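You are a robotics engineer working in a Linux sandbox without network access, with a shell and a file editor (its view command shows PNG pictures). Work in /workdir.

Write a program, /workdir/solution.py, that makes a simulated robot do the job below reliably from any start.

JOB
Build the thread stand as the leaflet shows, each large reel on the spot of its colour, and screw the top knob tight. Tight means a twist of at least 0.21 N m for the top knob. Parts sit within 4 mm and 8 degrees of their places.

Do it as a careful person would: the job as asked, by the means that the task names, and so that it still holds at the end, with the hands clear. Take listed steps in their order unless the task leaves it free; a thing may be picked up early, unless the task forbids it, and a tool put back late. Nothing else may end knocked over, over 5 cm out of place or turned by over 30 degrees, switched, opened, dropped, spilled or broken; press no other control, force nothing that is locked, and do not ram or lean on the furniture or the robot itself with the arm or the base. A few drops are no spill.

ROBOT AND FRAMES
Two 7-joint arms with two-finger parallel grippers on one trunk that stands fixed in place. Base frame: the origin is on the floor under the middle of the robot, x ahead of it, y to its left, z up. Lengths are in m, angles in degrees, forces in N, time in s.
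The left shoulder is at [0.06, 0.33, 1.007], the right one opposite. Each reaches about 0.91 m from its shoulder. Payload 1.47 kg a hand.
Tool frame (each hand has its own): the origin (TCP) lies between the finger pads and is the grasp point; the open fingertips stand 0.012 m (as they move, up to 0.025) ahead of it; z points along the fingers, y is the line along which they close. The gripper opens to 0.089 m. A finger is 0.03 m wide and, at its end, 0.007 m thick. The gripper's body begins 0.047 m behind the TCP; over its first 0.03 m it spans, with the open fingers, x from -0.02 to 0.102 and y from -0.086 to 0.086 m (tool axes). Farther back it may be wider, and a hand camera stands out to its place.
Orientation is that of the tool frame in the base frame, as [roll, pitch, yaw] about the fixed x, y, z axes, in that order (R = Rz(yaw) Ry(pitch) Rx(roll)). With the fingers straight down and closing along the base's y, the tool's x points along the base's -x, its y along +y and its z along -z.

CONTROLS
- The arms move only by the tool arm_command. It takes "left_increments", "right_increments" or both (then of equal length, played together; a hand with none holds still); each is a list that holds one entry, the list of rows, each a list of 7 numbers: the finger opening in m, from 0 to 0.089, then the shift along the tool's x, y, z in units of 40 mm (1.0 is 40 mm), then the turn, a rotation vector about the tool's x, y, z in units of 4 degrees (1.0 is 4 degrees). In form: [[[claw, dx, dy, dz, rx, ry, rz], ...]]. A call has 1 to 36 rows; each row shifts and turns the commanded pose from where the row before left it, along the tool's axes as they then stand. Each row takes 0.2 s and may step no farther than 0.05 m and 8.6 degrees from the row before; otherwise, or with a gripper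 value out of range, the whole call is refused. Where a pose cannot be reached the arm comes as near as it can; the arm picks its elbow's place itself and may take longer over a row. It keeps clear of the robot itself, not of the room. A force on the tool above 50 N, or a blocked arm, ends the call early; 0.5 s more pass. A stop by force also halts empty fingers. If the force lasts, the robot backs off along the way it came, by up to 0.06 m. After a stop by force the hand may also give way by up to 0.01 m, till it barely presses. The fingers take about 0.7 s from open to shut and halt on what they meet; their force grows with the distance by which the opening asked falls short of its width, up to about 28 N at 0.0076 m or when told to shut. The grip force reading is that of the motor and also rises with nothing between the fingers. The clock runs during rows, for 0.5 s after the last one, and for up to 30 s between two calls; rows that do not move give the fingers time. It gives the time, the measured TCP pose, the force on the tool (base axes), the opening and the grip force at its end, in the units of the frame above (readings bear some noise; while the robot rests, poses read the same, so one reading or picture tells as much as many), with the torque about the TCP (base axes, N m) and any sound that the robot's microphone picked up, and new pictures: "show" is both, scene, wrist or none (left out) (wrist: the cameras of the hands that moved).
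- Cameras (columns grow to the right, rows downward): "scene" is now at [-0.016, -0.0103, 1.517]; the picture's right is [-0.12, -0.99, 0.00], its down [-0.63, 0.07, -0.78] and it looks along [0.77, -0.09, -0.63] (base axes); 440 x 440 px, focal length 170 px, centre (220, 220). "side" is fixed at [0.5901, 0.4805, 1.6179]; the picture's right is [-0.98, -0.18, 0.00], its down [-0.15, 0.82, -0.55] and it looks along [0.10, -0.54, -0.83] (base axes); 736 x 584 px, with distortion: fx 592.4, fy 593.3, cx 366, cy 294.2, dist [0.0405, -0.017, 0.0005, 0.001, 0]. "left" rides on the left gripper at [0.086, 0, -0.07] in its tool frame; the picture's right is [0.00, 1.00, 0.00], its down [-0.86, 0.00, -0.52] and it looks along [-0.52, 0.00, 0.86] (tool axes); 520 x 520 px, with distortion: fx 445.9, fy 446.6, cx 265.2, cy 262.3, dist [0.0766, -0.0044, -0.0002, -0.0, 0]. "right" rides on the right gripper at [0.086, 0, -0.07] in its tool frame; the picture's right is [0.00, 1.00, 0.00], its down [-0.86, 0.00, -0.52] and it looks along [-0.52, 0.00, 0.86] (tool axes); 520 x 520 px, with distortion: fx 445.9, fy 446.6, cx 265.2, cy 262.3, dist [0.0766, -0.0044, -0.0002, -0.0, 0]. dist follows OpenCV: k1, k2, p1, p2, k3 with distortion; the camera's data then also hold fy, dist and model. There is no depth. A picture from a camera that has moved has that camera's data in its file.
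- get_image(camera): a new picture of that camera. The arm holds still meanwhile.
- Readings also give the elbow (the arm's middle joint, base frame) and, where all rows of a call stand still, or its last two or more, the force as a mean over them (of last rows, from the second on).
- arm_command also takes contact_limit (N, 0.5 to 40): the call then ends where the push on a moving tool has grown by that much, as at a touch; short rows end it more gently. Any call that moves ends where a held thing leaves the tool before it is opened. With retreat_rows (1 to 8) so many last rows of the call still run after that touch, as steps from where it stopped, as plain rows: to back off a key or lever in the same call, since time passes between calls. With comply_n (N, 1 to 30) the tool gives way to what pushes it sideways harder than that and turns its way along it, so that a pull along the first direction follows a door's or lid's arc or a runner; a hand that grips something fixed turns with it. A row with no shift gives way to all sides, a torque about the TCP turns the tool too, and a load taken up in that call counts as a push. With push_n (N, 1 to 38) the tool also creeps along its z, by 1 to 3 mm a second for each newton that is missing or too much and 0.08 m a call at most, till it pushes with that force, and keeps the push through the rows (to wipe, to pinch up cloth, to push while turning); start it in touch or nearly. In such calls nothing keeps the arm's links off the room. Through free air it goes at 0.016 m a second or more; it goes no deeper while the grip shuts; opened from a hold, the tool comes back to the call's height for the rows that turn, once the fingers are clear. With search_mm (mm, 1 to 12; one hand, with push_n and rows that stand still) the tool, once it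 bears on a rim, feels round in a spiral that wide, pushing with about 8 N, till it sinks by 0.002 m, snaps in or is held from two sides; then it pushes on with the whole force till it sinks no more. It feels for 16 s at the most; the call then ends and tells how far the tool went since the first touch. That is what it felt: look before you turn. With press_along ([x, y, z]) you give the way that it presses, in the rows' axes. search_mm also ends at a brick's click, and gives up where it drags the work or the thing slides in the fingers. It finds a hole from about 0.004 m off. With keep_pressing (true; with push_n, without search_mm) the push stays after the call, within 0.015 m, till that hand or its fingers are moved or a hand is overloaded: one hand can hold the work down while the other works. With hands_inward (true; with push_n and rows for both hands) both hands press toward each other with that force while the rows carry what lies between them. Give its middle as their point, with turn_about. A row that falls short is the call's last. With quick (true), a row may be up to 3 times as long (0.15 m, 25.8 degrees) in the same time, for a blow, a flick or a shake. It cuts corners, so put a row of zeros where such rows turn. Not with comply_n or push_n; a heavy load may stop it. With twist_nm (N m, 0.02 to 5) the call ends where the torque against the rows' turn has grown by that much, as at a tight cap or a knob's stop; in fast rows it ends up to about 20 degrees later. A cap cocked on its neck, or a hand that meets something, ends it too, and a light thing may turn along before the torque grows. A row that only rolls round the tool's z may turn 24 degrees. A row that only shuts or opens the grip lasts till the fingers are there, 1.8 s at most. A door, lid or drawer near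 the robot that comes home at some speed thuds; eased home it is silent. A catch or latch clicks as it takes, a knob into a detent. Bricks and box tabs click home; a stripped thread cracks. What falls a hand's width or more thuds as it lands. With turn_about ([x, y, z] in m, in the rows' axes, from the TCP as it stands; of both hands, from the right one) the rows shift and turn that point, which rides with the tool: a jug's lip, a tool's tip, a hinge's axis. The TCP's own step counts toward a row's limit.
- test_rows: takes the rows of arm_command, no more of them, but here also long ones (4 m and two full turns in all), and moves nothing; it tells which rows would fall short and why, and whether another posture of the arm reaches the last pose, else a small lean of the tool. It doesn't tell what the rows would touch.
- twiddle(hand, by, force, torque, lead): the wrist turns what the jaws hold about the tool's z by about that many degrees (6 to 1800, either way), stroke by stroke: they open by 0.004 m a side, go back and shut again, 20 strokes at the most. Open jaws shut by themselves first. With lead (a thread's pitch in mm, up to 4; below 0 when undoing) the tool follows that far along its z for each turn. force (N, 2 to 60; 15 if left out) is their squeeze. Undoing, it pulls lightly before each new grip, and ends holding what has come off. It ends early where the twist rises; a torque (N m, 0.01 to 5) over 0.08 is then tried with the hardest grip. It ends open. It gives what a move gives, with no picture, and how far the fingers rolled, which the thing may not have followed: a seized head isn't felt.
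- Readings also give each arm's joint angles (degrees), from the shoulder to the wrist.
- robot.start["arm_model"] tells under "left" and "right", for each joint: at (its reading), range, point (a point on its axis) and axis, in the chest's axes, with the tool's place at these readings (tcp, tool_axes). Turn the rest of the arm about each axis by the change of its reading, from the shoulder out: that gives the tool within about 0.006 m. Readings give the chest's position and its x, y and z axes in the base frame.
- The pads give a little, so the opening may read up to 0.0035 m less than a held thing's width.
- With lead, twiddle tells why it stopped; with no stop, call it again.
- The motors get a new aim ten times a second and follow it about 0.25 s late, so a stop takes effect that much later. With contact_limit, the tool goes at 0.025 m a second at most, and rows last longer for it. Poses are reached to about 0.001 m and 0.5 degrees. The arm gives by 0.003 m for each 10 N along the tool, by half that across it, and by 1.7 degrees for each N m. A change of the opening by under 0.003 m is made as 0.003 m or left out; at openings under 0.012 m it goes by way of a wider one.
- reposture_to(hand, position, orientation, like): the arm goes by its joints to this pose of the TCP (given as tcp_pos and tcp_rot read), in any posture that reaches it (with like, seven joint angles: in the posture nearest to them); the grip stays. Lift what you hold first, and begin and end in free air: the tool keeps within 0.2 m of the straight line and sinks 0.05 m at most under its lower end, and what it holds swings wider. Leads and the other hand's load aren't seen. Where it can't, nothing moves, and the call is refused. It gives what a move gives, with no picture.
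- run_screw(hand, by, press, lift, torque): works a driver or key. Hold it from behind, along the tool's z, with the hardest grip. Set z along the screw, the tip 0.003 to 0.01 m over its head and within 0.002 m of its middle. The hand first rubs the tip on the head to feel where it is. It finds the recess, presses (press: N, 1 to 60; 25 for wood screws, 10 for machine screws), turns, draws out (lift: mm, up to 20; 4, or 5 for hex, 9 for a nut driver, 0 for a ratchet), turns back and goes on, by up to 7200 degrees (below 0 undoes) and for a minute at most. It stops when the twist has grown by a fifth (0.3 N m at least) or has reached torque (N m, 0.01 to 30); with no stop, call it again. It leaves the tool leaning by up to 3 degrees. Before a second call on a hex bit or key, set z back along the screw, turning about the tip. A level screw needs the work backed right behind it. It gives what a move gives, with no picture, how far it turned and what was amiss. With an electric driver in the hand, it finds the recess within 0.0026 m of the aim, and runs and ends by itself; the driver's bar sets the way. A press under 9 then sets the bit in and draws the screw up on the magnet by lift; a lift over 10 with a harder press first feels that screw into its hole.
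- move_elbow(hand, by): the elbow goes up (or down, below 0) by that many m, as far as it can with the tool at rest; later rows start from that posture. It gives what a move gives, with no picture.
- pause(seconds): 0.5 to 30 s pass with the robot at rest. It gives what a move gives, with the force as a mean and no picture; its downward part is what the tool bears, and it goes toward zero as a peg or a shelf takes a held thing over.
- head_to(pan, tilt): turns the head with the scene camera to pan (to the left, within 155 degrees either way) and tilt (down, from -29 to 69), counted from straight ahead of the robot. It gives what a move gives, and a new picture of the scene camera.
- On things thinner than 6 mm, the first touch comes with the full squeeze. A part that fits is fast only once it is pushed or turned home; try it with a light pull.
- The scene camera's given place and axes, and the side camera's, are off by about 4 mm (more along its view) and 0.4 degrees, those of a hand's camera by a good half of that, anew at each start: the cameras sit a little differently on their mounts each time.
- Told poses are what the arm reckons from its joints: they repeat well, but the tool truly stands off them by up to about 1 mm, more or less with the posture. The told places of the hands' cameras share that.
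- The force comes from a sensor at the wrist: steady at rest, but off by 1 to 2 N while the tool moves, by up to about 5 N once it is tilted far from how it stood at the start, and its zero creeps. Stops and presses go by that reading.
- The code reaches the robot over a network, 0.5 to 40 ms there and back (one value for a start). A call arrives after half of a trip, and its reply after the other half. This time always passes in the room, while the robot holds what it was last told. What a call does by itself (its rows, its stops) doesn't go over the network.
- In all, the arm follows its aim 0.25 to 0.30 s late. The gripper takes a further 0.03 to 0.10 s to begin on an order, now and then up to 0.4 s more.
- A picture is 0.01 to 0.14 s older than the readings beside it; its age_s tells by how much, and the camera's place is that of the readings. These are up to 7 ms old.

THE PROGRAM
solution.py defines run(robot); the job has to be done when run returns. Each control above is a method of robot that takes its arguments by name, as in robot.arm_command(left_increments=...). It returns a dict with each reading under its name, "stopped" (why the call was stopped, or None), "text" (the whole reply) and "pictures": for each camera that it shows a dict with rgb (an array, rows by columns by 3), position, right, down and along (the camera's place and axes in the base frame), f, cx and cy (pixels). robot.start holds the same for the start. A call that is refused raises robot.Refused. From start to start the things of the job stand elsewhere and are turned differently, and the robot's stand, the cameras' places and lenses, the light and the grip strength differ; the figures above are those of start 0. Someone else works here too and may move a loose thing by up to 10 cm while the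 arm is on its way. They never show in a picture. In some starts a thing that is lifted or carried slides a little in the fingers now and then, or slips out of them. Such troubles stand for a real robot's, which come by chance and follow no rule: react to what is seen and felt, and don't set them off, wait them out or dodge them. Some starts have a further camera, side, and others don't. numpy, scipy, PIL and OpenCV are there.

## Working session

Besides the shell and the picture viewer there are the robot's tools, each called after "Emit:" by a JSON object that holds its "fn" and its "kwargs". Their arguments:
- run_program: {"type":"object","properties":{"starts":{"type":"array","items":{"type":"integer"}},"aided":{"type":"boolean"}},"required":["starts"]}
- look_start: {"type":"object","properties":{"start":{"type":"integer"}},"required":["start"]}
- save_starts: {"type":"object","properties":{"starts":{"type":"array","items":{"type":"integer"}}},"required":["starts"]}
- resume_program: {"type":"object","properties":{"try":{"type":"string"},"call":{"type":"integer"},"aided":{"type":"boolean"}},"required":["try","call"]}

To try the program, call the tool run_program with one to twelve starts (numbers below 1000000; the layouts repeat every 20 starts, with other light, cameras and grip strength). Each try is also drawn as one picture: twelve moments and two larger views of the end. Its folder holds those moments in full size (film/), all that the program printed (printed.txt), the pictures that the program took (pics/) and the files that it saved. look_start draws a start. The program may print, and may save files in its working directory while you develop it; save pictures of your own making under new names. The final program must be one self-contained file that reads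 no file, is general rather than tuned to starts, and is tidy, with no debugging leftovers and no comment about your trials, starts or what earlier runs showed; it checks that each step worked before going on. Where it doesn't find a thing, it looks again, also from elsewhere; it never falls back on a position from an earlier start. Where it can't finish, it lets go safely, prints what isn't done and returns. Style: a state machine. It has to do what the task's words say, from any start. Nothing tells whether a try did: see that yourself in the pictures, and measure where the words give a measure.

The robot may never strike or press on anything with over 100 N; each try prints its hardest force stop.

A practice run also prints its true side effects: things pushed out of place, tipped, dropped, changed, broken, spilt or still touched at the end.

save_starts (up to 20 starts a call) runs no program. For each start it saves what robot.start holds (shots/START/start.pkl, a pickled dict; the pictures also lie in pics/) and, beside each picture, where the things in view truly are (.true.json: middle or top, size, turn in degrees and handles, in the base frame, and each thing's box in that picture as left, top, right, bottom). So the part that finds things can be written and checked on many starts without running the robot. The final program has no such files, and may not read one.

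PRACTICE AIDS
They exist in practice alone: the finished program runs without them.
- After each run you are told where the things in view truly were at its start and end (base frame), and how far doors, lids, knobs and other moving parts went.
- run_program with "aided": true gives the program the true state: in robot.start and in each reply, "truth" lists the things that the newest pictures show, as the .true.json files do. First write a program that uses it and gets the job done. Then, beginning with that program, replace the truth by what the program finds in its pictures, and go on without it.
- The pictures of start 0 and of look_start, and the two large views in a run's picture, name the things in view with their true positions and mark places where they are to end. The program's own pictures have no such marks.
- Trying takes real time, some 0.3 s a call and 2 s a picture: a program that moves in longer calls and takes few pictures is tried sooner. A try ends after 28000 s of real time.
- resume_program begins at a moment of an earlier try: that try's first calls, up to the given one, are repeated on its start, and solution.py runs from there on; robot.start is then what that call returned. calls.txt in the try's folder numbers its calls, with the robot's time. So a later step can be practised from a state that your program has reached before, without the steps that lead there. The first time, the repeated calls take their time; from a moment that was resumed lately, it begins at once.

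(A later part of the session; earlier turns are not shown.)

```bash
cd /workdir && wc -l src/*.py && cat src/a_shapes.py src/b_vision.py
```

```text
   343 src/a_shapes.py
   379 src/b_vision.py
   259 src/c_arms.py
   192 src/d_scene.py
   351 src/e_plan.py
   451 src/f_job.py
  1975 total
"""Builds the thread stand of the leaflet with two arms.

The hand cameras find each part by fitting its known shape to the edges in a picture.  A planner picks
the arm, the grasp and a low route for it.  Above its peg or the post, the part in the fingers and its
target are measured in one picture, and the part is lowered by touch.  A state machine takes the
leaflet's steps in their order, checks each, and fetches again what was moved or has slipped.
"""
import itertools
from dataclasses import dataclass, field

import cv2
import numpy as np
from scipy.spatial.transform import Rotation

MM = 1e-3
UP = np.array([0.0, 0.0, 1.0])


# ---------------------------------------------------------------- geometry

def turn(axis, degrees):
    """Rotation matrix about the x, y or z axis."""
    c, s = np.cos(np.radians(degrees)), np.sin(np.radians(degrees))
    return np.array({'x': [[1, 0, 0], [0, c, -s], [0, s, c]],
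                     'y': [[c, 0, s], [0, 1, 0], [-s, 0, c]],
                     'z': [[c, -s, 0], [s, c, 0], [0, 0, 1]]}[axis], float)


def unit(v):
    v = np.asarray(v, float)
    return v / np.maximum(np.linalg.norm(v, axis=-1, keepdims=True), 1e-12)


def length(v):
    return float(np.linalg.norm(v))


def polar(radius, degrees):
    a = np.radians(degrees)
    return np.stack([radius * np.cos(a), radius * np.sin(a)], -1)


def bearing(v):
    return float(np.degrees(np.arctan2(v[1], v[0])))


def wrap(degrees, period=360.0):
    return (degrees + period / 2) % period - period / 2


def angle_between(a, b):
    return float(np.degrees(np.arccos(np.clip(unit(a) @ unit(b), -1, 1))))


def swing(a, b):
    """The least rotation that takes direction a to direction b."""
    return Rotation.from_rotvec(unit(np.cross(a, b)) * angle_between(a, b), degrees=True).as_matrix()


@dataclass
class Pose:
    p: np.ndarray
    R: np.ndarray = field(default_factory=lambda: np.eye(3))

    def __matmul__(self, other):
        return Pose(self.p + self.R @ other.p, self.R @ other.R)

    def inverse(self):
        return Pose(-self.R.T @ self.p, self.R.T)

    def carry(self, points):
        return np.asarray(points, float) @ self.R.T + self.p

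    def shifted(self, by):
        return Pose(self.p + by, self.R)

    @property
    def axis(self):
        return self.R[:, 2]

    @property
    def yaw(self):
        return bearing(self.R[:, 0])


# ---------------------------------------------------------------- the kit

COLOURS = {
    'felt': (95, 103, 122), 'white': (250, 243, 225), 'walnut': (110, 65, 35), 'wood': (220, 165, 110),
    'post': (185, 125, 75), 'birch': (240, 210, 160), 'steel': (235, 235, 235), 'brass': (240, 195, 85),
    'bronze': (135, 95, 35), 'velvet': (160, 40, 42), 'cream': (245, 235, 212), 'finger': (45, 42, 38),
    'red': (225, 78, 72), 'yellow': (238, 208, 75), 'green': (92, 165, 80), 'blue': (92, 118, 200),
    'black': (88, 80, 76),
}
MATERIALS = list(COLOURS)
PALETTE = np.array(list(COLOURS.values()), float)
SPOT_COLOURS = ('red', 'yellow', 'green', 'blue', 'black')

BASE_RADIUS, BASE_TOP, BASE_PEG_TOP = 104 * MM, 24 * MM, 62 * MM
POST_HALF, POST_TOP, STUD_TOP = 6 * MM, 172 * MM, 186 * MM
TIER_TOP, TIER_PEG_TOP = 15 * MM, 46 * MM
SPOTS = {colour: polar(76 * MM, 180 + 72 * i) for i, colour in enumerate(SPOT_COLOURS)}
TIER_PEGS = [polar(47 * MM, 90 * i) for i in range(4)]


def turned(profile, material, at=(0.0, 0.0)):
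    """Solids (x, y, z0, z1, r0, r1, is_box, material) from a profile of (z, radius) in mm."""
    return [(*at, z0 * MM, z1 * MM, r0 * MM, r1 * MM, 0, MATERIALS.index(material))
            for (z0, r0), (z1, r1) in zip(profile, profile[1:])]


def block(z0, z1, half_x, half_y, material, at=(0.0, 0.0)):
    """A box as a solid; its two radii are its half widths."""
    return [(*at, z0, z1, half_x, half_y, 1, MATERIALS.index(material))]


def peg(foot, top, at):
    foot, top = foot / MM, top / MM
    return turned([(foot, 3), (top - 4, 3), (top, 1.6)], 'birch', at)


def label(z, inner, outer, material, at=(0.0, 0.0)):
    return [(*at, z, inner, outer, MATERIALS.index(material))]


class Shape:
    """Convex solids along z, less a through bore, with flat rings of paint on their top faces.

    face is the height of the outline that shows best from above, tell are the materials by whose colour it
    is known, period is the turn after which it looks the same, and the fingers take it by its width grip,
    down to depth under its height.
    """

    def __init__(self, solids, bore=0.0, square_bore=False, paint=(), tell=(), period=0,
                 height=0.0, face=0.0, grip=0.0, depth=0.0):
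        self.solids = np.array(solids, float)
        self.bore, self.square_bore, self.paint, self.period = bore, square_bore, list(paint), period
        self.top = self.solids[:, 3].max()
        self.height = height or self.top
        self.face = face or self.top
        self.radius = (np.hypot(*self.solids[:, :2].T) + self.solids[:, 4:6].max(1)).max()
        self.grip, self.depth = grip or 2 * self.radius, depth
        self.tell = [MATERIALS.index(m) for m in tell]
        self.middle = UP * (self.top + self.solids[:, 2].min()) / 2
        self.bound = np.hypot(self.radius * (1 + 0.42 * self.solids[:, 6].max()), self.top - self.middle[2])
        self.rims, self.pillars = self._rims(), self._pillars()

    def _pillars(self):
        """Upright cylinders (x, y, top, radius) that together hold the shape."""
        x, y, _, top, r0, r1, box, _ = self.solids.T
        pillars = np.unique(np.c_[x, y, top, np.where(box, np.hypot(r0, r1), np.maximum(r0, r1))], axis=0)
        return np.array([p for p in pillars if ((pillars[:, :2] == p[:2]) & (pillars[:, 2:] >= p[2:])).all(1).sum() == 1])

    def _rims(self):
        """Outlines (x, y, z, half width in x and in y, is_box) that do not depend on the point of view."""
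        rims = [(x, y, z, *((r0, r1) if box else (r, r)), box)
                for x, y, z0, z1, r0, r1, box, _ in self.solids for z, r in ((z0, r0), (z1, r1))]
        rims += [(x, y, z, r, r, 0) for x, y, z, inner, outer, _ in self.paint for r in (inner, outer) if r]
        if self.bore:
            rims += [(0, 0, z, self.bore, self.bore, self.square_bore) for z in (0, self.height)]
        return np.unique(np.round(rims, 6), axis=0)

    def outline(self, eye, step):
        """Points and tangents along all edges as seen from eye, the hidden ones included."""
        points, tangents = [], []

        def line(a, b):
            n = max(1, int(length(b - a) / step))
            points.append(a + (b - a) * ((np.arange(n) + 0.5) / n)[:, None])
            tangents.append(np.tile(unit(b - a), (n, 1)))

        corners = np.array([(1, 1), (-1, 1), (-1, -1), (1, -1), (1, 1)])
        for x, y, z, r, across, box in self.rims:
            if box:
                for a, b in zip(corners, corners[1:]):
                    line(np.r_[(x, y) + a * (r, across), z], np.r_[(x, y) + b * (r, across), z])
            else:
                a = np.linspace(0, 360, int(np.clip(2 * np.pi * r / step, 12, 160)), endpoint=False)
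                points.append(np.c_[(x, y) + polar(r, a), np.full(len(a), z)])
                tangents.append(np.c_[polar(1, a + 90), np.zeros(len(a))])
        for x, y, z0, z1, r0, r1, box, _ in self.solids:
            if box:
                for a in corners[:4]:
                    line(np.r_[(x, y) + a * (r0, r1), z0], np.r_[(x, y) + a * (r0, r1), z1])
                continue
            toward = eye[:2] - (x, y)
            graze = (r0 + (r1 - r0) * (eye[2] - z0) / (z1 - z0)) / max(length(toward), 1e-9)
            if abs(graze) < 1:
                for side in (-1, 1):
                    a = bearing(toward) + side * np.degrees(np.arccos(graze))
                    line(np.r_[(x, y) + polar(r0, a), z0], np.r_[(x, y) + polar(r1, a), z1])
        return np.concatenate(points), np.concatenate(tangents)

    @staticmethod
    def _passage(solids, eye, rays):
        """Where the rays enter and leave the side walls of each solid."""
        x, y, z0, z1, r0, r1, box = solids.T[:7, :, None]
        ox, oy, (dx, dy, dz) = eye[0] - x, eye[1] - y, rays.T
        slope = (r1 - r0) / (z1 - z0)
        radius = r0 + slope * (eye[2] - z0)
        a = dx * dx + dy * dy - (slope * dz) ** 2 + 1e-15
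        b = ox * dx + oy * dy - slope * dz * radius
        root = b * b - a * (ox * ox + oy * oy - radius * radius)
        half = np.sqrt(np.maximum(root, 0))
        enter, leave = (-b - half) / a, (-b + half) / a
        enter = np.where((a < 0) & (slope * dz < 0), -np.inf, np.where(root < 0, np.inf, enter))
        leave = np.where((a < 0) & (slope * dz > 0), np.inf, leave)
        if box.any():
            dx, dy = dx + 1e-12, dy + 1e-12
            span_x, span_y = r0 / np.abs(dx), r1 / np.abs(dy)
            enter = np.where(box, np.maximum(-ox / dx - span_x, -oy / dy - span_y), enter)
            leave = np.where(box, np.minimum(-ox / dx + span_x, -oy / dy + span_y), leave)
        return enter, leave

    def cast(self, eye, rays):
        """Depth, material and surface normal of what each ray meets first, and whether that is in the bore."""
        wall, leave = self._passage(self.solids, eye, rays)
        faces = (self.solids[:, 2:4].T[:, :, None] - eye[2]) / (rays[:, 2] + 1e-12)
        enter, leave = np.maximum(wall, faces.min(0)), np.minimum(leave, faces.max(0))
        in_bore = np.zeros(enter.shape, bool)
        if self.bore:
            bore = np.array([[0, 0, 0, 1, self.bore, self.bore, self.square_bore]], float)
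            bore_in, bore_out = self._passage(bore, eye, rays)
            in_bore = (enter > bore_in) & (enter < bore_out)
            enter = np.where(in_bore, bore_out, enter)
        enter = np.where((enter < leave) & (enter > 0), enter, np.inf)
        first = enter.argmin(0), np.arange(len(rays))
        depth, solid, in_bore = enter[first], self.solids[first[0]], in_bore[first]
        hit = eye + rays * np.minimum(depth, 9)[:, None]
        flat = ~in_bore & (depth > wall[first])
        lean = np.where(in_bore | (solid[:, 6] > 0), 0, (solid[:, 4] - solid[:, 5]) / (solid[:, 3] - solid[:, 2]))
        normal = unit(np.c_[unit(hit[:, :2] - solid[:, :2]) * np.where(in_bore, -1, 1)[:, None], lean])
        normal[flat] = -np.sign(rays[flat, 2:]) * UP
        material = solid[:, 7].astype(int)
        for x, y, z, inner, outer, paint in self.paint:
            r = np.hypot(hit[:, 0] - x, hit[:, 1] - y)
            material[flat & (np.abs(hit[:, 2] - z) < 1e-5) & (r > inner) & (r < outer)] = paint
        return depth, material, normal, in_bore


def reel_shape(radius, height, bore, depth, material):
    solids = (turned([(0, radius), (3, radius)], 'birch')
              + turned([(3, radius - 1.2), (height - 3, radius - 1.2)], material)
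              + turned([(height - 3, radius), (height, radius - 0.2)], 'birch'))
    paint = (label(height * MM, (bore + 1.15) * MM, (radius - 2.4) * MM, material)
             + label(height * MM, 0, (bore + 0.4) * MM, 'walnut'))
    return Shape(solids, bore * MM, paint=paint, tell=[material], depth=depth * MM)


SHAPES = {colour: reel_shape(18, 50, 4.4, 25, colour) for colour in SPOT_COLOURS}
SHAPES['small'] = reel_shape(14, 34, 3.9, 21, 'cream')
SHAPES['column'] = Shape(
    turned([(0, 15), (8, 15), (10, 13.5), (16, 15), (59, 15), (65, 13.5), (67, 15), (75, 15)], 'post'),
    9 * MM, tell=['post'], depth=30 * MM)
SHAPES['tier'] = Shape(
    turned([(0, 65.7), (15, 65.7)], 'wood') + turned([(15, 16.2), (38, 16.2)], 'wood')
    + [s for at in TIER_PEGS for s in peg(TIER_TOP, TIER_PEG_TOP, at)],
    6.3 * MM, square_bore=True, tell=['wood'], period=90, height=38 * MM, face=TIER_TOP, grip=33 * MM, depth=19 * MM)
SHAPES['cushion'] = Shape(
    turned([(0, 26), (10, 27)], 'wood')
    + turned([(10, 25), (17, 26.6), (23, 26.7), (29, 25.8), (35, 19)], 'velvet')
    + turned([(35, 13.6), (36, 13.6)], 'wood'), 9 * MM, tell=['velvet'], face=32.5 * MM, depth=31 * MM)
SHAPES['knob'] = Shape(
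    turned([(0, 12.2), (2, 12.2)], 'bronze') + turned([(2, 11.5), (5.7, 13.7), (18.3, 13.7), (21.5, 10.9)], 'bronze'),
    paint=label(21.5 * MM, 0, 10.9 * MM, 'brass') + label(0, 3.5 * MM, 12.2 * MM, 'brass'),
    tell=['brass', 'bronze'], face=20 * MM, depth=18 * MM)
SHAPES['base'] = Shape(
    turned([(0, 104), (21.5, 104), (24, 101.5)], 'walnut')
    + [s for at in SPOTS.values() for s in peg(BASE_TOP, BASE_PEG_TOP, at)]
    + block(BASE_TOP, POST_TOP, POST_HALF, POST_HALF, 'post') + turned([(172, 3), (184, 3), (186, 2)], 'steel'),
    paint=label(BASE_TOP, 0, 100.5 * MM, 'white')
    + [ring for colour, at in SPOTS.items() for ring in label(BASE_TOP, 0, 22 * MM, colour, at)],
    tell=SPOT_COLOURS, period=360, face=BASE_TOP, grip=2 * POST_HALF, depth=75 * MM)
SHAPES.update({f'lying {kind}': Shape(block(0, 2 * shape.radius, shape.radius, shape.top / 2, 'wood'),
                                      grip=shape.top, depth=2 * shape.radius - 4 * MM) for kind, shape in SHAPES.items()})
SHAPES['stud'] = Shape(turned([(185.9, 2), (186, 2)], 'steel'))
REELS = [*SPOT_COLOURS, *['small'] * 4]
KIT = [*REELS, 'column', 'tier', 'cushion', 'knob']


@dataclass(eq=False)
class Thing:
    """A part, where it was last seen, and the seat on the stand that it has taken, if any."""
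    kind: str
    pose: Pose
    seat: object = None

    @classmethod
    def resting(cls, kind, xy, level, R):
        """The part with its middle over xy, turned by R, as it rests on a top at this level."""
        shape, upright = SHAPES[kind], min(abs(R[2, 2]), 1)
        z = level + upright * shape.middle[2] + np.sqrt(1 - upright ** 2) * shape.radius
        return cls(kind, Pose(np.r_[xy, z] - R @ shape.middle, R))

    @property
    def shape(self):
        return SHAPES[self.kind]

    @property
    def middle(self):
        return self.pose.carry(self.shape.middle)

    @property
    def tilt(self):
        return angle_between(self.pose.axis, UP)

    @property
    def lying(self):
        return 45 < self.tilt < 135

    @property
    def leaning(self):
        return abs(wrap(self.tilt, 90)) > 6

    def handle(self, side):
        """The part as the fingers take it: itself, or from a side, as it lies, a block that is held by its ends."""
        if not side:
            return self
        return Thing(f'lying {self.kind}', Pose(self.middle - self.shape.radius * UP, turn('z', bearing(self.pose.axis) + side)))

    def flipped(self):
        R = self.pose.R @ turn('x', 180)
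        return Thing(self.kind, Pose(self.middle - R @ self.shape.middle, R))

    def pillars(self):
        """Upright cylinders (x, y, top, radius) that together hold the part."""
        shape = self.shape
        if self.tilt < 10:
            return np.c_[self.pose.carry(shape.pillars[:, :3]), shape.pillars[:, 3]]
< truncated lines 338-498 >
... the colour changes across each edge in the way expected, at several pixels for each."""
        right, down = (self.sample(slope, pixels) for slope in self.slopes)
        nx, ny = edges.normals.T[:, :, None, None]
        across, along = right * nx + down * ny, down * nx - right * ny
        signed = (across * edges.change[:, None]).sum(-1)
        signed = np.maximum(signed, 0.5 * np.linalg.norm(across, axis=-1) * edges.bare[:, None])
        return np.maximum(signed - 0.7 * np.linalg.norm(along, axis=-1), 0)

    def slide(self, thing, others, reach, yaw):
        """The pose of thing after the sideways shift within reach, and the turn within yaw, that suit the picture."""
        edges, _ = self.edges(thing, others, 5)
        if len(edges.points) < 8:
            return thing.pose

        def merit(pixels):
            strength = self.strength(edges, pixels)
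            return edges.weight @ (strength / (strength + 8))

        world = thing.pose.carry(edges.points)
        anchor, pixels = np.median(world, axis=0), self.project(world)
        radius = min(reach / self.scale(anchor) + 1, 150)
        steps = np.arange(-np.ceil(radius / 1.5), np.ceil(radius / 1.5) + 1) * 1.5
        shifts = np.stack(np.meshgrid(steps, steps), -1).reshape(-1, 2)
        shifts = shifts[np.linalg.norm(shifts, axis=1) <= radius]
        moves = self.on_plane(self.project(anchor) + shifts, anchor[2]) - anchor
        flow = np.stack([self.project(world + MM * d) - pixels for d in np.eye(3)[:2]], 1) / MM
        merits = np.concatenate([merit(pixels[:, None] + some[:, :2] @ flow)
                                 for some in np.array_split(moves, len(moves) // 1000 + 1)])
        pose = thing.pose.shifted(moves[np.argmax(merits * (1 - 0.1 * np.linalg.norm(shifts, axis=1) / radius))])
        if thing.shape.period or thing.lying:
            shares, middle = np.linspace(-1, 1, 21), pose.carry(thing.shape.middle)
            poses = [Pose(middle, turn('z', share * yaw)) @ pose.shifted(-middle) for share in shares]
            merits = merit(np.stack([self.project(p.carry(edges.points)) for p in poses], 1))
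            pose = poses[np.argmax(merits * (1 - 0.1 * np.abs(shares)))]
        return pose

    def offsets(self, edges, pose, window):
        """How far, in pixels, the nearest strong edge lies from each point, and its strength."""
        steps = np.arange(-window - 0.5, window + 0.6, 0.5)
        pixels = self.project(pose.carry(edges.points))
        strength = self.strength(edges, pixels[:, None] + steps[:, None] * edges.normals[:, None])
        before, here, after = strength[:, :-2], strength[:, 1:-1], strength[:, 2:]
        peaks = np.where((here >= before) & (here > after), here, 0)
        best = np.arange(len(pixels)), (np.sqrt(peaks) / (1 + (steps[1:-1] / window) ** 2)).argmax(1)
        bend = np.maximum(2 * here[best] - before[best] - after[best], 1e-6)
        return steps[1:-1][best[1]] + np.clip(0.25 * (after[best] - before[best]) / bend, -0.5, 0.5), peaks[best]

    def fit(self, thing, others, reach, leeway, windows=(4, 2.5, 1.5)):
        """Fits thing to the picture; leeway says how far it may be off in height (m), tilt and yaw (degrees)."""
        height, tilt, yaw = leeway
        prior = 1 / np.array([0.02, 0.02, height, *np.radians([tilt, tilt, yaw])]) ** 2
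        trial = Thing(thing.kind, self.slide(thing, others, reach, yaw) if reach else thing.pose)
        moved, pivot = np.zeros(6), UP * thing.shape.height
        for window in windows:
            edges, in_view = self.edges(trial, others, 4)
            if len(edges.points) < 12:
                return Fit(thing.pose)
            offset, strength = self.offsets(edges, trial.pose, window)
            world, centre = trial.pose.carry(edges.points), trial.pose.carry(pivot)
            pixels = self.project(world)
            push = np.stack([((self.project(world + 1e-5 * d) - pixels) * edges.normals).sum(1) for d in np.eye(3)], 1) / 1e-5
            jacobian = np.c_[push, np.cross(world - centre, push)]
            step = np.zeros(6)
            for spread in np.linspace(window / 2, window / 4, 4):
                weight = edges.weight * strength / (strength + 8) / (1 + ((offset - jacobian @ step) / spread) ** 2) ** 2
                step = np.linalg.solve(jacobian.T * weight @ jacobian + np.diag(prior), jacobian.T * weight @ offset - prior * moved)
            moved += step
            R = Rotation.from_rotvec(step[3:]).as_matrix() @ trial.pose.R
            trial.pose = Pose(centre + step[:3] - R @ pivot, R)
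        good = (strength > 3) & (np.abs(offset - jacobian @ step) < 0.9 + 0.15 * MM / self.scale(centre))
        facing = edges.weight * (polar(1, np.arange(0, 180, 30)) @ edges.normals.T) ** 4 + 1e-9
        return Fit(trial.pose, float(np.average(good, weights=edges.weight)), float(min(facing @ good / facing.sum(1))),
                   int(good.sum()), in_view)

    def discolour(self, thing, others):
        """How far the colours by which thing is known are from those in the picture."""
        steps = np.linspace(-1, 1, 32) * thing.shape.bound / self.scale(thing.middle)
        pixels = self.project(thing.middle) + np.stack(np.meshgrid(steps, steps), -1).reshape(-1, 2)
        pixels = pixels[self.inside(pixels)]
        _, material, colour, owner = self.render(pixels, [thing, *others])
        telling = (owner == 0) & np.isin(material, thing.shape.tell)
        if telling.sum() < 5:
            return 0.1
        seen = self.sample(self.image, pixels[telling])
        glare = (material[telling] == MATERIALS.index('brass')) & (seen.min(1) > 225)
        return float(np.median(np.where(glare, 0.1, np.linalg.norm(tint(seen) - tint(colour[telling]), axis=1))))

    def is_flipped(self, thing, others):
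        """Whether the part is the other way up than thing; a reel tells that by the label on its top."""
        shape, toward = thing.shape, self.eye - thing.middle
        if thing.kind not in REELS:
            turned_over, as_is = (self.fit(t, others, 3 * MM, (2 * MM, 2, 5)) for t in (thing.flipped(), thing))
            return turned_over.evidence > 1.2 * as_is.evidence + 10
        top_shows = toward @ thing.pose.axis > 0
        end = UP * shape.top * top_shows
        if abs(unit(self.eye - thing.pose.carry(end)) @ thing.pose.axis) < 0.25:
            return False
        ring = np.c_[polar(1, np.arange(0, 360, 10)), np.zeros(36)]
        pixels = [self.project(thing.pose.carry(end + r * ring)) for r in (0.6 * shape.radius, shape.radius - 1.4 * MM)]
        inner, rim = (np.median(tint(self.sample(self.image, p))[:, :3], axis=0) for p in pixels)
        return (length(inner - rim) > 0.03) != top_shows

    def mount_error(self):
        """How far the camera sits off its told place, by the wide open fingers; None if they don't show well."""
        points = np.concatenate([np.linspace(a, b, 8) for a, b in FINGER_OUTLINE])
        tangents = np.repeat(unit(FINGER_OUTLINE[:, 1] - FINGER_OUTLINE[:, 0]), 8, axis=0)
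        points, tangents = (np.r_[a, a * (1, -1, 1)] for a in (points, tangents))
        pixels, normals = self.across(self.tool, points, tangents)
        on_finger = self.project(self.tool.carry(np.sign(points) * (0, 46 * MM, 0) + (0, 0, 3 * MM)))
        normals *= np.sign(((pixels - on_finger) * normals).sum(1, keepdims=True))
        edges = Edges(points, normals, unit(np.ones_like(points)), np.ones(len(points)), np.zeros(len(points)))
        best = np.zeros(3)
        for step, count in ((0.6 * MM, 14), (0.2 * MM, 4), (0.05 * MM, 4)):
            errors = best + step * np.array(list(itertools.product(range(-count, count + 1), repeat=3)))
            strength = self.strength(edges, self.project(self.tool.carry(points[:, None] - errors)))
            choice = (strength / (strength + 8)).sum(0).argmax()
            best = errors[choice]
        return best if (strength[:, choice] > 2).mean() > 0.7 else None


class Finder:
    """Looks in a view for parts other than the known ones."""
    UPRIGHT = [np.eye(3)]
    INVERTED = [turn('x', 180)]
    LYING = [turn('z', yaw) @ turn('y', 90) for yaw in range(0, 180, 15)]
    LEANING = [turn('z', yaw) @ turn('y', tilt) for tilt, step in ((14, 45), (32, 30), (52, 20), (70, 15))
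               for yaw in range(0, 360, step)]

    def __init__(self, view, known):
        self.view, self.known, self.maps = view, known, {}

    def edge_map(self, z):
        """The picture's edges as laid on the plane at z: the cells' places and size, and the edges' doubled angles."""
        z = round(z, 3)
        if z not in self.maps:
            view = self.view
            centre = view.on_plane(view.centre, z)
            cell = max(view.scale(centre), 0.6 * MM)
            corners = view.on_plane(np.array([(0, 0), (0, 1), (1, 0), (1, 1)]) * view.size, z)
            low, high = np.maximum(corners.min(0), centre - 330 * cell), np.minimum(corners.max(0), centre + 330 * cell)
            places = np.stack(np.meshgrid(np.arange(low[0], high[0], cell), np.arange(low[1], high[1], cell)), -1)
            pixels = view.project(np.dstack([places, np.full(places.shape[:2], z)]))
            gx, gy = view.gradients(view.sample(view.image, pixels))
            power = (gx * gx + gy * gy).sum(-1)
            weight = view.inside(pixels) / (power + 30)
            doubled = [cv2.GaussianBlur(a.sum(-1) * weight, (0, 0), 1) for a in (gy * gy - gx * gx, -2 * gx * gy)]
            self.maps = {z: (places, cell, doubled)}
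        return self.maps[z]

    def pattern(self, kind, level, R):
        """The plane in which to look for a part that rests at this level, and its outline there with its tangents."""
        view, shape, thing = self.view, SHAPES[kind], Thing.resting(kind, (0, 0), level, R)
        if thing.leaning:
            z = thing.middle[2]
            thing = Thing.resting(kind, view.on_plane(view.centre, z)[:2], level, R)
            edges, _ = view.edges(thing, [], 1.5)
            pixels = view.project(thing.pose.carry(edges.points))
            points, onward = (view.on_plane(pixels + step * edges.normals[:, ::-1] * (1, -1), z) for step in (0, 1))
            return z, points - thing.middle, unit(onward - points)
        z = thing.middle[2] if thing.lying else level + (shape.face if R[2, 2] > 0 else shape.top)
        points, tangents = shape.outline(10 * R[2], self.edge_map(z)[1])
        points = thing.pose.carry(points)
        near = np.abs(points[:, 2] - z) < (0.8 * shape.radius if thing.lying else 4 * MM)
        return z, points[near], tangents[near] @ R.T

    def likely(self, kind, level, R):
        """How well the outline of the part, resting at this level, matches at each place."""
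        z, points, tangents = self.pattern(kind, level, R)
        if len(points) < 12:
            return []
        places, cell, doubled = self.edge_map(z)
        cells = np.round(points[:, :2] / cell).astype(int)
        half, (tx, ty) = np.abs(cells).max(), tangents[:, :2].T
        match = 0
        for image, values in zip(doubled, (tx * tx - ty * ty, 2 * tx * ty)):
            kernel = np.zeros((2 * half + 1, 2 * half + 1))
            np.add.at(kernel, (cells[:, 1] + half, cells[:, 0] + half), values / len(values))
            match = match + cv2.filter2D(image, -1, kernel, borderType=cv2.BORDER_CONSTANT)
        peaks = (match == cv2.dilate(match, np.ones((9, 9)))) & (match > 0.12)
        return [(m, xy, level, R) for m, xy in zip(match[peaks], places[peaks])]

    def guesses(self, kind, levels, postures, allowed, count):
        """The most likely poses of the part in room that is not yet taken."""
        peaks = [peak for level in levels for R in postures for peak in self.likely(kind, level, R) if allowed(peak[1])]
        found = []
        for _, xy, level, R in sorted(peaks, key=lambda peak: -peak[0])[:400]:
            thing = Thing.resting(kind, xy, level, R)
            repeated = any(length(thing.middle - other.middle) < 10 * MM and
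                           not (thing.leaning and angle_between(thing.pose.axis, other.pose.axis) > 10) for other in found)
            if not repeated and not any(thing.overlaps(other) for other in self.known):
                found.append(thing)
                if len(found) == count:
                    break
        return found

    def prove(self, guess, leeway):
        """The evidence that the picture gives for the guess, and the guess as fitted to it."""
        view, known, kinds = self.view, self.known, SPOT_COLOURS if guess.kind in SPOT_COLOURS else [guess.kind]
        guess = min((Thing(kind, guess.pose) for kind in kinds), key=lambda thing: view.discolour(thing, known))
        for reach, windows in ((10 * MM, (8, 5) if guess.leaning else (3,)), (4 * MM, (3,))):
            guess.pose = view.fit(guess, known, reach, leeway, windows).pose
        trials = [guess, guess.flipped()] if 20 < guess.tilt < 160 else [guess]
        if guess.shape.period:
            def merit(thing):
                return view.fit(thing, known, 0, leeway, (4,)).score - view.discolour(thing, known)
            turns = [guess.pose.R @ turn('z', yaw) for yaw in range(0, guess.shape.period, 6)]
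            trials = [max((Thing(guess.kind, Pose(guess.pose.p, R)) for R in turns), key=merit)]
        fit = max((view.fit(thing, known, 0, leeway) for thing in trials), key=lambda fit: fit.evidence)
        thing = Thing(guess.kind, fit.pose)
        if fit.score > 0.6 and fit.least > 0.35 and fit.in_view > 0.55 and view.discolour(thing, known) < 0.17:
            return fit.evidence - self.hidden_by(thing), thing
        return 0, thing

    def hidden_by(self, thing):
        """How much of the evidence for the known things would be lost behind this one."""
        def evidence(one, *more):
            others = [other for other in (*self.known, *more) if other is not one]
            return self.view.fit(one, others, 0, (MM, 0.3, 1), (2.5, 1.5)).evidence
        return sum(evidence(one) - evidence(one, thing) for one in self.known
                   if length(one.middle - thing.middle) < one.shape.bound + thing.shape.bound)

    def find(self, wanted, searches, leeway):
        """The wanted kinds of parts that show best; each search names levels, postures and a test of the place."""
        wanted, proofs, found = list(wanted), [], []
        alike = [SPOT_COLOURS[0] if kind in SPOT_COLOURS else kind for kind in wanted]
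        for kind, search in itertools.product(dict.fromkeys(alike), searches):
            count = alike.count(kind) + (2 if SHAPES[kind].period else 6)
            proofs += [self.prove(guess, leeway) for guess in self.guesses(kind, *search, count)]
        for evidence, thing in sorted(proofs, key=lambda proof: -proof[0]):
            if evidence > 6 and thing.kind in wanted and not any(thing.overlaps(other) for other in [*self.known, *found]):
                wanted.remove(thing.kind)
                found.append(thing)
        return found
```

```bash
cd /workdir && cat src/d_scene.py
```

```text
# ---------------------------------------------------------------- what is where

@dataclass(eq=False)
class Seat:
    """A place on the stand: the part that belongs there, the part that carries it, and where on that."""
    name: str
    kind: str
    carrier: str
    at: np.ndarray
    tip: float

    @property
    def on_post(self):
        return not self.at[:2].any()


COLUMN_TOP = BASE_TOP + SHAPES['column'].height
HUB_TOP = COLUMN_TOP + SHAPES['tier'].height
CUSHION_TOP = HUB_TOP + SHAPES['cushion'].height
LEAFLET = [
    [Seat(f'{colour} reel', colour, 'base', np.r_[at, BASE_TOP], BASE_PEG_TOP) for colour, at in SPOTS.items()],
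    [Seat('column', 'column', 'base', UP * BASE_TOP, STUD_TOP)],
    [Seat('upper tier', 'tier', 'base', UP * COLUMN_TOP, STUD_TOP)],
    [Seat(f'small reel {i + 1}', 'small', 'tier', np.r_[at, TIER_TOP], TIER_PEG_TOP) for i, at in enumerate(TIER_PEGS)],
    [Seat('pincushion', 'cushion', 'base', UP * HUB_TOP, STUD_TOP)],
    [Seat('top knob', 'knob', 'base', UP * CUSHION_TOP, STUD_TOP)],
]


class Scene:
    """The parts as they were last seen."""

    def __init__(self):
        self.things, self.level, self.outline = [], None, np.zeros((0, 2), np.float32)
        self.last_seen, self.phantoms, self.felt_levels = {}, [], []

    def one(self, kind):
        return next((thing for thing in self.things if thing.kind == kind), None)

    def others(self, *things):
        return [other for other in self.things if other not in things]

    @property
    def base(self):
        return self.one('base')

    @property
    def stand(self):
        return [thing for thing in self.things if thing.seat or thing.kind == 'base']

    @property
    def loose(self):
        return self.others(*self.stand)

    @property
    def missing(self):
        kinds = list(KIT)
        for thing in self.others(self.base):
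            kinds.remove(thing.kind)
        return kinds

    def open_seats(self):
        """The seats still to be filled, for each step of the leaflet that is not done."""
        taken = [thing.seat for thing in self.things]
        return [seats for seats in ([seat for seat in step if seat not in taken] for step in LEAFLET) if seats]

    def seat_pose(self, seat):
        return self.one(seat.carrier).pose @ Pose(seat.at)

    def take_seat(self, thing):
        """Returns whether a loose part sits on a seat of its own in the leaflet's next step, and if so notes that."""
        top = UP * thing.shape.height
        for seat in self.open_seats()[0]:
            place = self.seat_pose(seat)
            off = thing.pose.carry(top) - place.carry(top)
            if seat.kind == thing.kind and length(off[:2]) < 4 * MM and abs(off[2]) < 6 * MM and thing.tilt < 8:
                thing.pose, thing.seat = Pose(place.p + off * (1, 1, 0), turn('z', thing.pose.yaw)), seat
                print(f'The {seat.name} is in place.')
        return bool(thing.seat)

    def stands(self, thing):
        return thing.tilt < 10 and abs(thing.pose.p[2] - self.level) < 4 * MM

    def add(self, things):
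        """Notes new things; those that stand on the board show how far it goes at least."""
        self.things += things
        for thing in things:
            if self.stands(thing):
                self.widen_board(thing.pose.p[:2] + polar(thing.shape.radius, np.arange(0, 360, 30)))

    def widen_board(self, places):
        self.outline = cv2.convexHull(np.r_[self.outline, places].astype(np.float32))[:, 0]

    def trace_board(self, view):
        """Adds to the known part of the board what joins it in the view and has its colour."""
        steps = np.arange(-0.3, 0.3, 4 * MM)
        places = view.on_plane(view.centre, self.level) + np.stack(np.meshgrid(steps, steps, 0), -1)[:, :, 0]
        pixels = view.project(places)
        known = view.inside(pixels) & (np.apply_along_axis(self.inland, 2, places) > 0)
        if known.sum() > 2000:
            colours = tint(view.sample(view.image, pixels))
            alike = view.inside(pixels) & (np.linalg.norm(colours - np.median(colours[known], axis=0), axis=2) < 0.03)
            patches = cv2.connectedComponents(cv2.erode(alike.astype(np.uint8), np.ones((3, 3))))[1]
            self.widen_board(places[np.isin(patches, patches[known & (patches > 0)])][:, :2])

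    def forget(self, thing):
        self.things.remove(thing)
        self.last_seen[thing.kind] = thing.middle

    def dismiss(self, thing):
        """Forgets a thing that a closer look does not show.  One that stood on the board may just have been moved."""
        self.forget(thing)
        self.phantoms += [thing.middle[:2]] * (1 if self.stands(thing) else 2)

    def plausible(self, xy):
        """Whether a part seen here is in reach, and not where closer looks have shown that there is none."""
        in_reach = length((xy[0], abs(xy[1])) - SHOULDER[:2]) < 0.92
        return in_reach and sum(length(xy - at) < 20 * MM for at in self.phantoms) < 2

    def inland(self, xy):
        """How far this place lies inside the part of the board that is known to be there."""
        return cv2.pointPolygonTest(self.outline, (float(xy[0]), float(xy[1])), True)

    def room(self, xy, things):
        """How far these places are from the nearest of these things."""
        pillars = np.concatenate([thing.pillars() for thing in things] + [[(9, 9, 0, 0)]])
        return (np.linalg.norm(xy[..., None, :] - pillars[:, :2], axis=-1) - pillars[:, 3]).min(-1)

    def relevel(self, by):
        """Takes in a touch by which the board, with all that is on it, lies this much higher than was thought."""
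        self.felt_levels = (self.felt_levels or [self.level]) + [self.level + by]
        change = np.median(self.felt_levels) - self.level
        self.level += change
        for thing in self.things:
            thing.pose = thing.pose.shifted(change * UP)

    def move_stand(self, old, new):
        """Shifts and turns the whole stand on the board as one of its parts went from the old pose to the new."""
        R = turn('z', new.yaw - old.yaw)
        change = Pose(np.r_[new.p[:2], old.p[2]] - R @ old.p, R)
        for thing in self.stand:
            thing.pose = change @ thing.pose

    def track_stand(self, view, reach=6 * MM, yaw=4):
        """Measures the stand anew; True if it shows, False if it should but doesn't, None if it is out of view."""
        marks = [thing for thing in self.stand if thing.kind == 'tier'] + [self.base]
        mark = next((mark for mark in marks if len(view.edges(mark, self.others(mark), 4)[0].points) > 60), None)
        if not mark:
            return None
        old = mark.pose
        self.move_stand(old, view.slide(mark, self.others(mark), reach, yaw))
        fit = view.fit(mark, self.others(mark), 3 * MM, (1.5 * MM, 0.2, 3))
        shows = fit.score > 0.5 and fit.support > 35
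        self.move_stand(mark.pose, fit.pose if shows else old)
        return shows

    def track_stud(self, view):
        """Measures the stand by the bright top of its stud; returns whether that shows."""
        base = self.base
        fit = view.fit(Thing('stud', base.pose), self.others(base), 5 * MM, (0.5 * MM, 0.05, 0.05))
        if fit.score > 0.8:
            self.move_stand(base.pose, fit.pose)
        return fit.score > 0.8

    def track_loose(self, view, held=None):
        """Measures the loose things in view anew, and forgets those that are no longer where they were."""
        for thing in self.loose:
            if thing is held or not view.inside(view.project(thing.middle)):
                continue
            if angle_between(view.eye - thing.middle, UP) > 50:
                continue
            fit = view.fit(thing, self.others(thing), 6 * MM, (0.3 * MM, 0.2, 5))
            if fit.in_view > 0.7 and fit.score - 2 * view.discolour(Thing(thing.kind, fit.pose), self.others(thing)) < 0.27:
                self.forget(thing)
            elif fit.in_view > 0.5 and fit.score > 0.55:
                thing.pose = fit.pose

    def discover(self, view, postures):
        """Adds the missing parts that stand on the board, then those that have fallen into one of these postures."""
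        def search(x, y, level, radius, group):
            return [level], group, lambda xy: length(xy - (x, y)) < radius and self.plausible(xy)

        finder, board = Finder(view, self.things), (0, 0, self.level, np.inf)
        self.add(finder.find(self.missing, [search(*board, Finder.UPRIGHT)], (MM, 0.3, 5)))
        self.trace_board(view)
        tops = [top for thing in self.things if thing.tilt < 10 and thing.kind not in REELS for top in thing.pillars()]
        shelves = [board, (0, 0, self.level - 10 * MM, np.inf)] + [top for top in tops if top[3] > 0.05]
        searches = [search(*shelf, group) for shelf in shelves for group in postures]
        searches += [search(*top, Finder.UPRIGHT) for top in tops if postures and 8 * MM < top[3] < 0.05]
        self.things += finder.find(self.missing, searches, (3 * MM, 4, 10))
```

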